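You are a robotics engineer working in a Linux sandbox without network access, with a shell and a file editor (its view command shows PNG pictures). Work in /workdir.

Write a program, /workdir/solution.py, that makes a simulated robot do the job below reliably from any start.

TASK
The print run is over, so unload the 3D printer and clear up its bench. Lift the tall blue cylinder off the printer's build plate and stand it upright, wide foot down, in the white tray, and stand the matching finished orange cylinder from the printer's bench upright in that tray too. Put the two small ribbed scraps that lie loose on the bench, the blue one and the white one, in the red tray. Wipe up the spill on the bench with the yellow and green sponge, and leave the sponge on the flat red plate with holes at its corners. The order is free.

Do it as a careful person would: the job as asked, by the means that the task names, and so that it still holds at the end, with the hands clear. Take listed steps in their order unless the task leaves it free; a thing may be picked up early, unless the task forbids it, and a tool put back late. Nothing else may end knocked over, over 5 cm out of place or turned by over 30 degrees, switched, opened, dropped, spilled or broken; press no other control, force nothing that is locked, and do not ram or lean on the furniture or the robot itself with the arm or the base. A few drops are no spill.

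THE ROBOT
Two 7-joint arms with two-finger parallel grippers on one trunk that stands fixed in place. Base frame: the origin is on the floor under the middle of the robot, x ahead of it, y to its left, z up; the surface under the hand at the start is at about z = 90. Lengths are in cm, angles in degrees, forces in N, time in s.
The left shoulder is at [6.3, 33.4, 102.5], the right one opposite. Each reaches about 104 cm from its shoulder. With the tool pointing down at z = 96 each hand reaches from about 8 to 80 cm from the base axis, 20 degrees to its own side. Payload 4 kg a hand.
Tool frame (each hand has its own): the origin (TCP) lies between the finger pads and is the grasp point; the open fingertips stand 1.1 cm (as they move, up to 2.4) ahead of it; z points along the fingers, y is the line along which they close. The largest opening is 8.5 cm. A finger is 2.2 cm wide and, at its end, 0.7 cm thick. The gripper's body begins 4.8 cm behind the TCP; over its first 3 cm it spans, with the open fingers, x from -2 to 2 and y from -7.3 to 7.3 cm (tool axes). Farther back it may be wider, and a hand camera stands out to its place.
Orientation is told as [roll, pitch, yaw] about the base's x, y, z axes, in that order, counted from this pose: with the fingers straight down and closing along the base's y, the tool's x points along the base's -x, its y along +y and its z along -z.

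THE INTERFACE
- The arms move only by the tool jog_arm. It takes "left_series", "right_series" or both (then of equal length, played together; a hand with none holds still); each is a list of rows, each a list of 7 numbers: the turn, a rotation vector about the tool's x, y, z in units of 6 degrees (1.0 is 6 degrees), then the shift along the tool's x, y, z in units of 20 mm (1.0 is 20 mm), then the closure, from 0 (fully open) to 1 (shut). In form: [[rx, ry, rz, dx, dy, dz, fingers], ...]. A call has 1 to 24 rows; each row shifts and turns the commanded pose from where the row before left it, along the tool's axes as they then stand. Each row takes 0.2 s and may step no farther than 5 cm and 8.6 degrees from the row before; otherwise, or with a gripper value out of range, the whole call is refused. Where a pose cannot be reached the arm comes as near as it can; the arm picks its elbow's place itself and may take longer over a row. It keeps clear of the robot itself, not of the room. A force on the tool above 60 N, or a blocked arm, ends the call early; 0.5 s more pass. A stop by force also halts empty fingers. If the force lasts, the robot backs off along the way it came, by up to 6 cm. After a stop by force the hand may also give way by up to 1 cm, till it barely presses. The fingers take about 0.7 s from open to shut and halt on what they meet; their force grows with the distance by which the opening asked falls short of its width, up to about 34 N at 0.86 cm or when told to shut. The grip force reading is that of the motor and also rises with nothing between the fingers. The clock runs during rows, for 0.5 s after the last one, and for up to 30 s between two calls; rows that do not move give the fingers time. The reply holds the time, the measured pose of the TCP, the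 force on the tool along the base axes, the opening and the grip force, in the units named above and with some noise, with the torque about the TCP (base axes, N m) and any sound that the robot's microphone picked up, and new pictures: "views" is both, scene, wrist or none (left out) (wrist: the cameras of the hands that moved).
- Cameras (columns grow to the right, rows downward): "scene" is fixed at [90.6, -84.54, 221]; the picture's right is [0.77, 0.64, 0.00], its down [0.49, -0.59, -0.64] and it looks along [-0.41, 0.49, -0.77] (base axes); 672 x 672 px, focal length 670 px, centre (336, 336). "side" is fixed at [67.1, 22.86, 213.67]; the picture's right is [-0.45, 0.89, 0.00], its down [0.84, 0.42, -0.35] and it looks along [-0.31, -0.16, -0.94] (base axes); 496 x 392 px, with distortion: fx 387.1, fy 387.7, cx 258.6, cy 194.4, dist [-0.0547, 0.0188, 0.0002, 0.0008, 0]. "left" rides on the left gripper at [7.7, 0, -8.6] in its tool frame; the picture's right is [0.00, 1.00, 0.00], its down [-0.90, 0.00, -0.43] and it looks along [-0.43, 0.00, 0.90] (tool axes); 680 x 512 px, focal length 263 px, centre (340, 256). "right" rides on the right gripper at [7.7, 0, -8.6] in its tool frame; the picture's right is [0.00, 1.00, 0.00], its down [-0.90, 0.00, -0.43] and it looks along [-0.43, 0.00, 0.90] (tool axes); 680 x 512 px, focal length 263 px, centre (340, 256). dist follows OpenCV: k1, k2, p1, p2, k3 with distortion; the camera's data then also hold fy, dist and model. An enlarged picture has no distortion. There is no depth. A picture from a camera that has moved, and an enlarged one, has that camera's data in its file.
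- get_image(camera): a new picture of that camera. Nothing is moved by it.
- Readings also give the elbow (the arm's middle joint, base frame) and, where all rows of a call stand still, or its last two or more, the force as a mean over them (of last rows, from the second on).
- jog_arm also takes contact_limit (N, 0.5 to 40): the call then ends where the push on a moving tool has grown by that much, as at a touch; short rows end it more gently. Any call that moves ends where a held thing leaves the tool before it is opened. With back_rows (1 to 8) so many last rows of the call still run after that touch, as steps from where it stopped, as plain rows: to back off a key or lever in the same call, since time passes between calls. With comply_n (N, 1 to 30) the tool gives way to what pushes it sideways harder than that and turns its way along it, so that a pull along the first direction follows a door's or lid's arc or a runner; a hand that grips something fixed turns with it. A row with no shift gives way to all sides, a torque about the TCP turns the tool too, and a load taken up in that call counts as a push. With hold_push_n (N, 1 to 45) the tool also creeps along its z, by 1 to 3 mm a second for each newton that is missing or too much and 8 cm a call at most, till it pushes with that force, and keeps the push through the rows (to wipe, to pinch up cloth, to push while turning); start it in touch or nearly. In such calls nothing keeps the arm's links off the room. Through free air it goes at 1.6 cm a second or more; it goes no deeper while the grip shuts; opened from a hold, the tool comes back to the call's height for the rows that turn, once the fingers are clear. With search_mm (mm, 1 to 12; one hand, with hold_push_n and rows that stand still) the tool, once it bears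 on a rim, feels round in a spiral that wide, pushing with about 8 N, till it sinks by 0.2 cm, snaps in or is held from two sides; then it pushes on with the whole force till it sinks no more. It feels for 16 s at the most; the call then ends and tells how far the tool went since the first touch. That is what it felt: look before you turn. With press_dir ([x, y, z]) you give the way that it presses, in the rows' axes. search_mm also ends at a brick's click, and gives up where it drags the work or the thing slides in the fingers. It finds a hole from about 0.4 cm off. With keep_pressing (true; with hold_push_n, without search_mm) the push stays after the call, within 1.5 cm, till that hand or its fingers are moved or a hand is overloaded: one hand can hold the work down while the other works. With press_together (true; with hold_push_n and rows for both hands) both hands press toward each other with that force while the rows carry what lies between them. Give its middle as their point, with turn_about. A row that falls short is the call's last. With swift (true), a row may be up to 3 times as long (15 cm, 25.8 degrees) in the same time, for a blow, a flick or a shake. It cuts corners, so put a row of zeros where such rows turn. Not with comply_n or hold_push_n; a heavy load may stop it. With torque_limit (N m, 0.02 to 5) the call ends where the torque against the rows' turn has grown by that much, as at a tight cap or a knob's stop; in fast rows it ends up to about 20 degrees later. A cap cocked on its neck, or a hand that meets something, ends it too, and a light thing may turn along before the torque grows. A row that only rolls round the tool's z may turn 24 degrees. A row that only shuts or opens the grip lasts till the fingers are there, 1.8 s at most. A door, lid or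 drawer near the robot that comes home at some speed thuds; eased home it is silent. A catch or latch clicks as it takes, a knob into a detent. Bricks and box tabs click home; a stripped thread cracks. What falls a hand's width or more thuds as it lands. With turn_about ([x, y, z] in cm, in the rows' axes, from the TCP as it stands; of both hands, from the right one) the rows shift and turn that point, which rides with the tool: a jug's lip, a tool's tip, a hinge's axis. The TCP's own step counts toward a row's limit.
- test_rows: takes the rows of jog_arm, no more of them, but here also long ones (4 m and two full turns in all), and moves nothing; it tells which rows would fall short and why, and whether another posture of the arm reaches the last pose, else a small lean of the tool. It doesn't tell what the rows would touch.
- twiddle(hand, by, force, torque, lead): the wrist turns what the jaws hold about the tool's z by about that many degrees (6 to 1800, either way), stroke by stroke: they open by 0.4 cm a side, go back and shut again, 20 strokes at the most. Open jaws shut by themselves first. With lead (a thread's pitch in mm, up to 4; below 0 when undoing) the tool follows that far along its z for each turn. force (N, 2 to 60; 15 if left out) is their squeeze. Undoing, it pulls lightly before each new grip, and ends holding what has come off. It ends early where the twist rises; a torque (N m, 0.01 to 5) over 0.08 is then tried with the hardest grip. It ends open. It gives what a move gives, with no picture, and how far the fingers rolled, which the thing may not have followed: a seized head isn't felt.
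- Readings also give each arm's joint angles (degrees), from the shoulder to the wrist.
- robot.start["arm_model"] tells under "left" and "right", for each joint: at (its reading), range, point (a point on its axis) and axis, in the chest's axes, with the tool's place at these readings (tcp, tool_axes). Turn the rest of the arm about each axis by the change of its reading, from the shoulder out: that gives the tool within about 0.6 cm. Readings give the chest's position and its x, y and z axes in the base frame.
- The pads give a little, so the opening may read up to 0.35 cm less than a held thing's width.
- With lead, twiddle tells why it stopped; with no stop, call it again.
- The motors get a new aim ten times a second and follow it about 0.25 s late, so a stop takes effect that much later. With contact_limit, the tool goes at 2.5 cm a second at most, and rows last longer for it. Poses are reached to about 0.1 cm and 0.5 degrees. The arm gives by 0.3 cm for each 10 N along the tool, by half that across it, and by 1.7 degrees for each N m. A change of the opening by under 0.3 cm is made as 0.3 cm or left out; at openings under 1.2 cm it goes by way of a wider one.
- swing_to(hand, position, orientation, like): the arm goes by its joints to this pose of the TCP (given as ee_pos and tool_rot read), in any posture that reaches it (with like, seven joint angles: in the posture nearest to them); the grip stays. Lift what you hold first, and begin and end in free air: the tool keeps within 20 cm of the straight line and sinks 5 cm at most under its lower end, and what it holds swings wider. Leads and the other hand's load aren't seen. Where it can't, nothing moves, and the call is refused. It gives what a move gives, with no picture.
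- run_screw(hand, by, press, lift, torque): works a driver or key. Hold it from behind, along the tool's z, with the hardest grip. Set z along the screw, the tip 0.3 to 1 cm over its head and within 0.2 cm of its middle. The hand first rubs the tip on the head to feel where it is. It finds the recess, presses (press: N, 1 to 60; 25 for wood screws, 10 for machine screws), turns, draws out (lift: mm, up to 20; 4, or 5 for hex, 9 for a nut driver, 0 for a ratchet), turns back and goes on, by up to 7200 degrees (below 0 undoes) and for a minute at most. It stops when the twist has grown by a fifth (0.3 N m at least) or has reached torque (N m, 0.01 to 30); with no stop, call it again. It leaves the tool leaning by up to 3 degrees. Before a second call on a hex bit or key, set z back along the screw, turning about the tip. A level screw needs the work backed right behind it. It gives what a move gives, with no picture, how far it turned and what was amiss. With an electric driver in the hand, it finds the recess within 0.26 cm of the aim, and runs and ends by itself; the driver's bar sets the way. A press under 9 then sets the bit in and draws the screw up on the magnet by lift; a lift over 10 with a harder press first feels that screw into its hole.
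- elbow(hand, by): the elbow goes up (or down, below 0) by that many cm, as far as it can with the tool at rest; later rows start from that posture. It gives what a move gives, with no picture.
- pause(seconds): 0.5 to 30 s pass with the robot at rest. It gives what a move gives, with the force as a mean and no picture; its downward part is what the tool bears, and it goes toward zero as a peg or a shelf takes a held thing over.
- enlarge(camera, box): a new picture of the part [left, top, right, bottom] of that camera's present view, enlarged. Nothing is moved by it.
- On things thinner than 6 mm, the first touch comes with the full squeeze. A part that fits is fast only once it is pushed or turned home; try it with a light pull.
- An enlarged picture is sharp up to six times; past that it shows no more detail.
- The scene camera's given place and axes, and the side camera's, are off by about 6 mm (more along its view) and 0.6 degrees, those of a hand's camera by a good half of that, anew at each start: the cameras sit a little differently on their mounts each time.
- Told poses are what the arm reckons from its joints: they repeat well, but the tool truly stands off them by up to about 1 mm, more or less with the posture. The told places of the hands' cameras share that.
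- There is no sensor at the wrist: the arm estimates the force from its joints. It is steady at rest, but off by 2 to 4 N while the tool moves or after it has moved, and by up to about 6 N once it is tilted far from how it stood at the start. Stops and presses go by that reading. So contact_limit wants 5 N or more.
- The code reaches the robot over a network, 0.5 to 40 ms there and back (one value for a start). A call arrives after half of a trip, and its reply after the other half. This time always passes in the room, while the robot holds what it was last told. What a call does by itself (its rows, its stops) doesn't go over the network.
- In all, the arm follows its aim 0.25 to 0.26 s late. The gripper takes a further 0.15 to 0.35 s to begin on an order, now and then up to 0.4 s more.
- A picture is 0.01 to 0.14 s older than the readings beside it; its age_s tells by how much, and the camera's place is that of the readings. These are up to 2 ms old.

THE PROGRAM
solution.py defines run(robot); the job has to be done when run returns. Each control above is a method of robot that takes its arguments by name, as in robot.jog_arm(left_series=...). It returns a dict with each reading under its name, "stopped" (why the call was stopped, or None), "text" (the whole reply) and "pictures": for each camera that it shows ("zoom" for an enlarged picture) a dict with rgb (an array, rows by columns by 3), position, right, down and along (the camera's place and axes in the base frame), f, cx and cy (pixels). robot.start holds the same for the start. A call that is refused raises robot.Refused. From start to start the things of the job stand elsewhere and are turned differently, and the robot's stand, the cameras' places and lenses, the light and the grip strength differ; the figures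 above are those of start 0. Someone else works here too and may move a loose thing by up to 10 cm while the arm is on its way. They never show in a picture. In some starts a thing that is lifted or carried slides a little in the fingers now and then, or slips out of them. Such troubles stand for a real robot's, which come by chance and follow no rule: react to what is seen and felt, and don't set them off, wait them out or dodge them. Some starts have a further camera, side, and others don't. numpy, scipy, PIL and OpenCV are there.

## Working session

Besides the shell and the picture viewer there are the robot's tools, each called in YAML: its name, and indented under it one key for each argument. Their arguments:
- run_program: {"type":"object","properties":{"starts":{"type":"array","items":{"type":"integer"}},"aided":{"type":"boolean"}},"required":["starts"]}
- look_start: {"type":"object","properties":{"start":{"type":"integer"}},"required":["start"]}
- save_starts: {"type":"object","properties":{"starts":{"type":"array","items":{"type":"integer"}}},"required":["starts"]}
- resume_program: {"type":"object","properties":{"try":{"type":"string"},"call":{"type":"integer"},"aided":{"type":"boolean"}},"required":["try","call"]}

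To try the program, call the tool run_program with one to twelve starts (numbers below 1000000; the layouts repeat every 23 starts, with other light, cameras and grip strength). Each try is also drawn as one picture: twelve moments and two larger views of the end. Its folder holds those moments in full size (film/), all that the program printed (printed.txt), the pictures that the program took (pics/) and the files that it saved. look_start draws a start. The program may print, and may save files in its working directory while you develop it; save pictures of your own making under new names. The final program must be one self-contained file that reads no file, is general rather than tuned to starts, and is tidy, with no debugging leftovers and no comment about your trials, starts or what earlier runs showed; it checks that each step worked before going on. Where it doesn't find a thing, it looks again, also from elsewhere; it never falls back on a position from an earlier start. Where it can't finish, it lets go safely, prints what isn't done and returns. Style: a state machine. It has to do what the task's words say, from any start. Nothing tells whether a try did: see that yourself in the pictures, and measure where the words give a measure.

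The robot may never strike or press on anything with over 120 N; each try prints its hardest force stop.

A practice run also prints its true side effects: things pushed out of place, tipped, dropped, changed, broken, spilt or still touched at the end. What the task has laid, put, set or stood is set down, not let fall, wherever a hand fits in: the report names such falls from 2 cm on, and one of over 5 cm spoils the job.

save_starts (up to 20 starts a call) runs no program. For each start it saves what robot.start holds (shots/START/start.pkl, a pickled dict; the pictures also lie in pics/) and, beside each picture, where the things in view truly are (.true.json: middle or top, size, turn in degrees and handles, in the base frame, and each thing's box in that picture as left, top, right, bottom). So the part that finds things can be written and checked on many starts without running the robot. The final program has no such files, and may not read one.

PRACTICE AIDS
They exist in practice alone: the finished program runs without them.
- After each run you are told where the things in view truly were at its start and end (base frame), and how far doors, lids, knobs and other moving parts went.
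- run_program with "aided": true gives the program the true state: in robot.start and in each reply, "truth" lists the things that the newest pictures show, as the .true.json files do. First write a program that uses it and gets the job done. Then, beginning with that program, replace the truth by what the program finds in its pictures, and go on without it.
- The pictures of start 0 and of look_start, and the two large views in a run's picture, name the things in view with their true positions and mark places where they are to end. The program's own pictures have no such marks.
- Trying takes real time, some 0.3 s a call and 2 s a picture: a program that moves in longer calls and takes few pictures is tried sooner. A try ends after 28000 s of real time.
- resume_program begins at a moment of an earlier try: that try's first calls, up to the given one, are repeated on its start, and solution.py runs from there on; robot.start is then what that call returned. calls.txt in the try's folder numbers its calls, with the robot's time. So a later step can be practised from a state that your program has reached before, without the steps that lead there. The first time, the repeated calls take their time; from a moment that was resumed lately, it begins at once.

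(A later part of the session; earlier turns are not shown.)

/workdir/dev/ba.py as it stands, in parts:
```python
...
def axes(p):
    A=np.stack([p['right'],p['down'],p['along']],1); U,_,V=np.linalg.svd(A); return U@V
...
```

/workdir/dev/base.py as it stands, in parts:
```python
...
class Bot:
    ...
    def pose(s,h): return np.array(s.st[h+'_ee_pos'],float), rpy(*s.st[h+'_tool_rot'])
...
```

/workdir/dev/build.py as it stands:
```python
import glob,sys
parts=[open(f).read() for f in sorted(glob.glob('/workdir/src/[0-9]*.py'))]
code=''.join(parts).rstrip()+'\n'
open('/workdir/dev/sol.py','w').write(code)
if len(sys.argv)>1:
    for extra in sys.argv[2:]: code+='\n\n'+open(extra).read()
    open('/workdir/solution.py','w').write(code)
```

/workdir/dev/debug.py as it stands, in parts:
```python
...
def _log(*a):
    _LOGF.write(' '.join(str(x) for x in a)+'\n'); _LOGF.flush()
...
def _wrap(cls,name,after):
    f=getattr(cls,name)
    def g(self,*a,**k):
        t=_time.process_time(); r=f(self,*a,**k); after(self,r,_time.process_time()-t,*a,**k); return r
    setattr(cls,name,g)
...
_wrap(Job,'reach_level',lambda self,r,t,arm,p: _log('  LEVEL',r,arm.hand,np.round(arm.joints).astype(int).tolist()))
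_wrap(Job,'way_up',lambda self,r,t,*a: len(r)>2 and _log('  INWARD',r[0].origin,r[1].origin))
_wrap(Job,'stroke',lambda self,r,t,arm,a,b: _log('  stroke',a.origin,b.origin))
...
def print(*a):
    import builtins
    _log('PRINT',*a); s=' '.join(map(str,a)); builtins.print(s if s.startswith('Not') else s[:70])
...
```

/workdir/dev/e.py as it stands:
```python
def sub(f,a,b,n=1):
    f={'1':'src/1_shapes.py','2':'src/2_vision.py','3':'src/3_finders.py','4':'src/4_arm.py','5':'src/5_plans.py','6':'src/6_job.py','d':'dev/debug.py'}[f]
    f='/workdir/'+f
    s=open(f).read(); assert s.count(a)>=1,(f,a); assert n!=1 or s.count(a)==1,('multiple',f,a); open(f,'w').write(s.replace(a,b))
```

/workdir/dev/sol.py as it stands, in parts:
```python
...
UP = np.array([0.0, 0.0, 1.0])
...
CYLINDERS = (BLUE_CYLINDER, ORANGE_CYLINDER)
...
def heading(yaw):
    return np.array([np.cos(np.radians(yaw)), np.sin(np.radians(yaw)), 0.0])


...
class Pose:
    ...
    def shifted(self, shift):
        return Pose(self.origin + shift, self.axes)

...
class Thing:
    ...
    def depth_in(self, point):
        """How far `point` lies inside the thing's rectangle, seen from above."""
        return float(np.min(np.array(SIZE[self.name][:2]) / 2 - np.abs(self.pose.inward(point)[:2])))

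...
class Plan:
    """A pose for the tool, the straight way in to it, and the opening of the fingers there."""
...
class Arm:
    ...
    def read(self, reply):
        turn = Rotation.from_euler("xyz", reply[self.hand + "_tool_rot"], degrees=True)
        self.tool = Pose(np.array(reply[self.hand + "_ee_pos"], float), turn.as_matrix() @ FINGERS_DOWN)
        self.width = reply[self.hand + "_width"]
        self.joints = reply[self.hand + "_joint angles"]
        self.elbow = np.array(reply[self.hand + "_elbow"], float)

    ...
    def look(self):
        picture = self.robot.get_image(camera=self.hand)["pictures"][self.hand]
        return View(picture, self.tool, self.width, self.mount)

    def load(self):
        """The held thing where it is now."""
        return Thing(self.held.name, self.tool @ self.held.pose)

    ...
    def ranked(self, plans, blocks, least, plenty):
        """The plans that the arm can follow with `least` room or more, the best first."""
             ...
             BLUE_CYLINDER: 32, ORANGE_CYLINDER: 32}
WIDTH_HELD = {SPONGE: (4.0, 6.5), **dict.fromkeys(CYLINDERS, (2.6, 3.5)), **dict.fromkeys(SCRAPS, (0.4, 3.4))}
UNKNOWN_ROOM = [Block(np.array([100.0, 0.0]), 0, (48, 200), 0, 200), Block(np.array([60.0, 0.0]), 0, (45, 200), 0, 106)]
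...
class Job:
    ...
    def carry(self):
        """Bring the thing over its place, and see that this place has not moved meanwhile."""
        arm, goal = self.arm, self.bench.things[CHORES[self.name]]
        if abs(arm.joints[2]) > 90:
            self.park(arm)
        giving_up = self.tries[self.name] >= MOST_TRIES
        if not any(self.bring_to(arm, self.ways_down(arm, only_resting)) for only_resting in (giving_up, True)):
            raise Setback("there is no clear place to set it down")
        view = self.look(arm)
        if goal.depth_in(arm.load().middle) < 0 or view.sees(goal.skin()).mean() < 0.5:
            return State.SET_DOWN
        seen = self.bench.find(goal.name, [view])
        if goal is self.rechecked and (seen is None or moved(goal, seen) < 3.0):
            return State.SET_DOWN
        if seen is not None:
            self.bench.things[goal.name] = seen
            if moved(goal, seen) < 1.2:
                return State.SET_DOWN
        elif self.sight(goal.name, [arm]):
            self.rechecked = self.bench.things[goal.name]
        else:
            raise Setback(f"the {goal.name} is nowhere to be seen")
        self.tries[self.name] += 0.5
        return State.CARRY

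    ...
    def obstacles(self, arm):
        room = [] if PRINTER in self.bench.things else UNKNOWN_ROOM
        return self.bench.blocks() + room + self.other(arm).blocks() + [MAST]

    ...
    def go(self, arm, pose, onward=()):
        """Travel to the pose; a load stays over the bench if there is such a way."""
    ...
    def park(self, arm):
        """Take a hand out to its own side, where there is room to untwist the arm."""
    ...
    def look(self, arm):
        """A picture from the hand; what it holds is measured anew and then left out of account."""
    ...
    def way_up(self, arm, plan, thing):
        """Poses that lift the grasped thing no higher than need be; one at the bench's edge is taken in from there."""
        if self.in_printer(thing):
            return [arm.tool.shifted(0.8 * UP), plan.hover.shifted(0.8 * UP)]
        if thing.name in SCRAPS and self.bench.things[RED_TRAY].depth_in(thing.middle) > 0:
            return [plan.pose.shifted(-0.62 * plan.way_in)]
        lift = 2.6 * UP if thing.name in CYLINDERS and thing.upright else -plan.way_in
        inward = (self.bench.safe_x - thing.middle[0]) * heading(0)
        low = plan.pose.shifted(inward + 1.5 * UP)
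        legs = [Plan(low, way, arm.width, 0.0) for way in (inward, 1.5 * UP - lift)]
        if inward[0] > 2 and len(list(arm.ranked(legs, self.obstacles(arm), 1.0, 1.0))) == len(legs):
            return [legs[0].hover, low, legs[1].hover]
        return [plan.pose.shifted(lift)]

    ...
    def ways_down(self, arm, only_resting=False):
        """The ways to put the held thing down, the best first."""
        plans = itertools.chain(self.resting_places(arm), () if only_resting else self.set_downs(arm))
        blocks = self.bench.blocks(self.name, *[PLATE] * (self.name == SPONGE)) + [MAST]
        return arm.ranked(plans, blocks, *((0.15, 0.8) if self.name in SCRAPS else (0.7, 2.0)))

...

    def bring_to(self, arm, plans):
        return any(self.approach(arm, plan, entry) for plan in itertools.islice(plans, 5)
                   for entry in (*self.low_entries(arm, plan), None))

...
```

```bash
cd /workdir && python3 - <<'E'
import glob,re
import numpy as np
n=0;tot={}
for f in sorted(glob.glob('runs/0*/log.txt')):
    st=''
    for l in open(f):
        if l.startswith('=='): st=l[3:].split(' call')[0]
        if st.startswith('SET_DOWN') and l.startswith('=='): tot[st]=tot.get(st,0)+1
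        m=re.search(r'in hand \(array\(\[(.*?)\]\), array\(\[(.*?)\]\)',l)
        if m:
            s=np.array([float(x) for x in m.group(1).split(',')]); r=np.array([float(x) for x in m.group(2).split(',')])
            if np.linalg.norm(s)>0.9 or np.linalg.norm(r)>5: print(f.split('/')[1],st,s,r)
        if 'left the tool' in l or 'held thing' in l:
            if 'SETBACK' in l: print(f.split('/')[1],st,'LOST')
print(tot)
E
ls runs/045_start327 runs/045_start327/pics | head -80; sed -n 170,182p runs/045_start327/calls.txt | cut -c1-260
```

```text
009_start4 CARRY white scrap LOST
009_start4 CARRY blue scrap LOST
010_start1 CARRY orange cylinder [0.47 0.   0.17] [ 2. -7.  0.]
010_start4 CARRY blue scrap LOST
010_start4 CARRY orange cylinder [ 0.26 -0.    0.48] [ 5. -3.  0.]
011_start0 CARRY white scrap LOST
011_start2 CARRY orange cylinder [ 0.26 -0.    0.54] [ 2. -6.  0.]
011_start3 CARRY orange cylinder [0.33 0.   0.43] [ 2. -6.  0.]
011_start5 CARRY orange cylinder [0.34 0.   0.41] [ 3. -5. -0.]
011_start6 CARRY white scrap LOST
011_start6 CARRY orange cylinder [0.13 0.   1.03] [-0. -6. -0.]
011_start7 CARRY orange cylinder [ 0.21 -0.    0.54] [ 3. -5. -0.]
012_start0 CARRY blue scrap LOST
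012_start6 CARRY white scrap LOST
012_start8 CARRY orange cylinder [-0.44  0.    3.66] [-0.  1. -0.]
014_start12 CARRY white scrap LOST
014_start14 CARRY white scrap LOST
014_start15 SET_DOWN blue scrap LOST
014_start17 RECOVER blue scrap LOST
014_start17 RECOVER blue scrap LOST
014_start9 CARRY white scrap LOST
014_start9 CARRY orange cylinder [-0.71  0.    3.08] [ 1. -1.  0.]
020_start12 CARRY white scrap LOST
020_start17 CARRY blue cylinder LOST
021_start18 CARRY white scrap LOST
021_start25 CARRY blue scrap LOST
022_start18 CARRY white scrap LOST
022_start18 CARRY sponge [-0.13  0.    0.61] [-0.  9. -0.]
022_start25 CARRY orange cylinder [-0.38  0.    3.53] [-0.  0. -0.]
022_start41 CARRY white scrap LOST
022_start41 WIPE sponge [-0.09  0.    0.62] [-0. 10. -0.]
023_start23 GRIP white scrap LOST
023_start26 GRIP sponge [ 1.52 -0.    4.36] [  2. 101.   0.]
023_start32 GRIP sponge [-0.07  0.   -0.58] [  0. -16.   0.]
024_start100 GRIP white scrap LOST
024_start100 CARRY orange cylinder LOST
024_start100 GRIP orange cylinder LOST
024_start102 CARRY white scrap LOST
024_start102 CARRY blue cylinder [ 3.2  -0.   -0.63] [-0. -1. -0.]
024_start103 GRIP orange cylinder LOST
024_start107 CARRY orange cylinder [-0.58 -0.    4.16] [ 0. -1.  0.]
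024_start110 GRIP sponge [-0.09 -0.    1.05] [-0.  1.  0.]
028_start100 CARRY orange cylinder LOST
028_start114 CARRY orange cylinder LOST
028_start114 GRIP orange cylinder LOST
028_start114 CARRY orange cylinder [-1.09  0.    0.32] [ 0. -1. -0.]
029_start201 GRIP white scrap LOST
029_start201 GRIP orange cylinder LOST
029_start202 CARRY orange cylinder LOST
029_start203 WIPE sponge [0.46 0.   0.67] [ -0. -19.   0.]
029_start203 CARRY sponge [-0.35 -0.   -0.39] [ 0. 18. -0.]
029_start213 GRIP white scrap LOST
029_start213 CARRY white scrap LOST
029_start213 CARRY orange cylinder [-1.23 -0.    2.05] [-0. -2.  0.]
029_start221 GRIP orange cylinder LOST
030_start202 CARRY blue scrap LOST
030_start202 WIPE sponge [-0.42  0.    0.95] [-0.  8.  0.]
030_start213 CARRY white scrap LOST
030_start215 CARRY orange cylinder LOST
030_start215 GRIP orange cylinder LOST
030_start221 CARRY blue cylinder [ 1.64  0.   -0.39] [-0.  0. -0.]
033_start222 CARRY blue cylinder [ 1.62 -0.   -0.4 ] [-0.  2.  0.]
033_start223 CARRY orange cylinder LOST
033_start225 CARRY white scrap LOST
038_start302 CARRY blue cylinder [ 1.28 -0.    0.05] [-0. -1. -0.]
038_start308 CARRY orange cylinder LOST
038_start308 CARRY orange cylinder [-0.09  0.    0.65] [ 0. -6. -0.]
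039_start313 SET_DOWN blue scrap LOST
039_start317 CARRY blue scrap LOST
044_start325 CARRY white scrap LOST
044_start325 CARRY orange cylinder [-0.41 -0.    2.23] [ 0. -0.  0.]
044_start341 CARRY blue scrap LOST
044_start360 CARRY white scrap LOST
045_start324 CARRY blue cylinder [ 1.84 -0.   -1.14] [-0.  6. -0.]
045_start327 CARRY orange cylinder [-1.37 -0.    5.4 ] [-0.  0. -0.]
045_start335 CARRY white scrap LOST
045_start336 CARRY white scrap LOST
{'SET_DOWN sponge': 169, 'SET_DOWN white scrap': 146, 'SET_DOWN blue scrap': 146, 'SET_DOWN orange cylinder': 143, 'SET_DOWN blue cylinder': 158}
runs/045_start327:
calls.txt
film
film.png
log.txt
pics
printed.txt
solution.py
views.pkl

runs/045_start327/pics:
000_left.json
000_left.png
000_right.json
000_right.png
000_scene.json
000_scene.png
000_side.json
000_side.png
003_right.json
003_right.png
006_right.json
006_right.png
010_right.json
010_right.png
013_left.json
013_left.png
016_left.json
016_left.png
020_left.json
020_left.png
023_right.json
023_right.png
027_right.json
027_right.png
031_right.json
031_right.png
035_right.json
035_right.png
047_right.json
047_right.png
055_right.json
055_right.png
058_right.json
058_right.png
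062_right.json
062_right.png
071_left.json
071_left.png
082_left.json
082_left.png
090_left.json
090_left.png
094_left.json
094_left.png
097_left.json
097_left.png
100_left.json
100_left.png
105_left.json
105_left.png
112_left.json
112_left.png
133_left.json
133_left.png
137_left.json
137_left.png
145_left.json
145_left.png
150_right.json
150_right.png
154_right.json
154_right.png
162_right.json
162_right.png
164_right.json
164_right.png
176_right.json
176_right.png
186_right.json
170 236.4 s jog_arm
171 238.7 s jog_arm
172 240.4 s jog_arm
173 241.3 s jog_arm
174 242.3 s pause
175 242.5 s test_rows
176 245.2 s jog_arm
177 245.2 s get_image
178 245.6 s test_rows
179 247.5 s jog_arm
180 247.5 s get_image
181 250.3 s jog_arm
182 255.4 s jog_arm
```

```bash
cd /workdir && python3 - <<'E'
import glob,re
for f in sorted(glob.glob('runs/0*/log.txt')):
    L=open(f).read().split('\n'); st=''
    for i,l in enumerate(L):
        if l.startswith('=='): st=l[3:].split(' call')[0]
        if 'SETBACK' in l and 'left the tool' in l and 'cylinder' in st:
            print('#',f.split('/')[1],st)
            g=[x for x in L[:i] if x.startswith('  grasp')][-1]
            print('   ',g[:70]); print('   ',L[i-1][-45:])
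            nx=[x for x in L[i:] if x.startswith('  find') and 'cylinder' in x and 'None' not in x][:1]
            print('   ',nx[0][:110] if nx else None)
E
```

```text
# 020_start17 CARRY blue cylinder
      grasp left [ 82.71  17.78 109.8   21.72  85.95   3.  ] open 7.0 room
     the commanded p [ 37.74 -28.76 105.58] w 0.0
      find blue cylinder [ 31.4  -28.4   93.05] yaw -44 axis [-0.72  0.68 -0.12] | [(0.92)]
# 024_start100 CARRY orange cylinder
      grasp right [ 32.32 -56.49 100.6  251.53   0.     0.  ] open 7.5 roo
    ; the commanded  [ 30.8  -46.92 116.02] w 0.0
      find orange cylinder [ 32.63 -55.87  93.05] yaw 90 axis [-0.   -0.99 -0.12] | [(0.82)]
# 024_start100 GRIP orange cylinder
      grasp right [ 32.73 -66.56  93.01 331.28   0.12  30.  ] open 6.5 roo
    ; the commanded  [ 32.55 -66.56  98.12] w 0.0
      find orange cylinder [ 32.44 -56.3   93.05] yaw 91 axis [ 0.01 -0.99 -0.12] | [(0.78)]
# 024_start103 GRIP orange cylinder
      grasp right [ 24.33 -48.42 100.6  219.75   0.     0.  ] open 7.5 roo
    ; the commanded  [ 24.58 -48.37 110.07] w 0.0
      find orange cylinder [ 25.01 -53.81  93.05] yaw 97 axis [ 0.12 -0.99 -0.12] | [(0.9)]
# 028_start100 CARRY orange cylinder
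      grasp right [ 32.28 -56.59 100.6  251.69   0.     0.  ] open 7.5 roo
    ; the commanded  [ 25.5  -10.48 107.52] w 0.0
      find orange cylinder [ 24.8  -10.74  90.38] yaw 0 | [(0.81)]
# 028_start114 CARRY orange cylinder
      grasp right [ 31.9  -49.98 100.6  257.76   0.     0.  ] open 7.5 roo
    ; the commanded  [ 31.07 -39.24 109.27] w 0.0
      find orange cylinder [ 29.26 -50.98  93.05] yaw 52 axis [-0.61 -0.78 -0.12] | [(0.79)]
# 028_start114 GRIP orange cylinder
      grasp right [ 22.66 -59.2   92.85 137.82  27.98  35.25] open 6.5 roo
    ; the commanded  [ 23.12 -58.65 100.91] w 0.0
      find orange cylinder [ 27.16 -52.48  93.05] yaw 53 axis [-0.6  -0.79 -0.12] | [(0.88)]
# 029_start201 GRIP orange cylinder
      grasp right [ 22.51 -38.44 100.6  242.25   0.     0.  ] open 7.5 roo
    ; the commanded  [ 29.9  -38.43 109.82] w 0.0
      find orange cylinder [ 30.65 -39.3   90.  ] yaw 0 | [(0.86)]
# 029_start202 CARRY orange cylinder
      grasp right [ 31.67 -48.32 100.6  240.33   0.     0.  ] open 7.5 roo
    l; the commanded [ 42.   -31.97 110.  ] w 0.0
      find orange cylinder [ 38.26 -35.94  93.05] yaw 8 axis [-0.98 -0.13 -0.12] | [(0.88)]
# 029_start221 GRIP orange cylinder
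      grasp right [ 17.92 -47.93 100.6  246.23   0.     0.  ] open 7.5 roo
    ; the commanded  [ 25.04 -47.81 108.87] w 0.0
      find blue cylinder [ 27.94 -12.11  90.38] yaw 0 | [(0.94)]
# 030_start215 CARRY orange cylinder
      grasp right [ 32.11 -56.62 100.6  251.8    0.     0.  ] open 7.5 roo
    ; the commanded  [ 31.24 -49.89 110.58] w 0.0
      find orange cylinder [ 31.49 -58.44  93.05] yaw 92 axis [ 0.03 -0.99 -0.12] | [(0.87)]
# 030_start215 GRIP orange cylinder
      grasp right [ 31.82 -69.26  93.01 154.51  -0.72  29.99] open 6.5 roo
    ; the commanded  [ 31.9  -68.73  98.5 ] w 0.0
      find orange cylinder [ 31.03 -58.65  93.05] yaw 94 axis [ 0.07 -0.99 -0.12] | [(0.88)]
# 033_start223 CARRY orange cylinder
      grasp right [ 50.68 -32.38 100.6  223.61   0.     0.  ] open 7.5 roo
    ; the commanded  [ 50.82 -32.22 113.36] w 0.0
      find orange cylinder [ 47.06 -35.31  93.05] yaw 38 axis [-0.78 -0.62 -0.12] | [(0.92)]
# 038_start308 CARRY orange cylinder
      grasp right [ 30.49 -47.8  100.6  240.11   0.     0.  ] open 7.5 roo
    ; the commanded  [ 44.91 -38.42 107.45] w 0.0
      find orange cylinder [ 42.42 -50.17  93.05] yaw 64 axis [-0.43 -0.89 -0.12] | [(0.7), (0.7), (0.79)]
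```

```bash
cd /workdir && cp -r src dev/src_045 && cd dev && python3 - <<'E'
from e import sub
sub('6','''            self.park(arm)
        giving_up =''','''            self.park(arm)
        if self.name in CYLINDERS and arm.tool.axes[2, 2] < -0.9 and arm.load().upright:
            self.come_alongside(arm, goal)
        giving_up =''')
sub('6','''    def bring_to(self, arm, plans):''','''    def come_alongside(self, arm, tray):
        """Carry a hanging cylinder low up to the tray, and see how it sits in the fingers before it crosses the rim."""
        plan = next(self.ways_down(arm), None)
        if plan is None or min(tray.depth_in(plan.pose.origin), -6 - tray.depth_in(arm.tool.origin)) < 0:
            return
        shifts = [far * heading(yaw) + LOW_LIFT * UP for far in (12, 15, 18, 22) for yaw in range(0, 360, 15)]
        stops = [Plan(plan.pose.shifted(shift), -4 * UP, arm.width, 0.0) for shift in shifts]
        for stop in stops:
            stop.cost = sum(np.linalg.norm(stop.pose.origin - end.origin) for end in (arm.tool, plan.pose)) / 5
        beside = [stop for stop in stops if -9 < tray.depth_in(stop.pose.origin) < -4.5]
        for stop in itertools.islice(arm.ranked(beside, self.obstacles(arm), 1.5, 2.5), 3):
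            if self.go(arm, stop.pose):
                self.look(arm)
                return

    def bring_to(self, arm, plans):''')
sub('6','''lift = 2.6 * UP if''','''lift = LOW_LIFT * UP if''')
sub('6','''WIDTH_HELD = {''','''LOW_LIFT = 2.6
WIDTH_HELD = {''')
sub('d','''_wrap(Job,'way_up',''','''_wrap(Job,'come_alongside',lambda self,r,t,arm,tray: _log('  ALONGSIDE',arm.tool.origin,round(tray.depth_in(arm.tool.origin),1),f'{t:.1f}s'))
_wrap(Job,'way_up',''')
E
cd .. && grep -n "safe_x" -A6 src/3_finders.py | head -40; python3 dev/build.py x dev/debug.py
```

```text
406:    def safe_x(self):
407-        """From here on, a thing that falls will stay on the bench."""
408-        return self.front_edge + 10
409-
410-    def in_work_area(self, points):
411-        front = self.things[PRINTER].pose.origin[0] + PRINTER_FRONT if PRINTER in self.things else 55
412-        return (points[..., 0] > MAP_X[0]) & (points[..., 0] < front + 2)
```

```bash
cd /workdir/dev && python3 - <<'E'
from e import sub
sub('6','''        for stop in stops:
            stop.cost = sum(np.linalg.norm(stop.pose.origin - end.origin) for end in (arm.tool, plan.pose)) / 5
        beside = [stop for stop in stops if -9 < tray.depth_in(stop.pose.origin) < -4.5]
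''','''        beside = [stop for stop in stops if -9 < tray.depth_in(stop.pose.origin) < -4.5]
        for stop in beside:
            way = sum(np.linalg.norm(stop.pose.origin - end.origin) for end in (arm.tool, plan.pose))
            stop.cost = way / 5 + max(self.bench.safe_x - stop.pose.origin[0], 0) / 3
''')
E
cd .. && python3 dev/build.py x dev/debug.py
```

```text
(no output)
```

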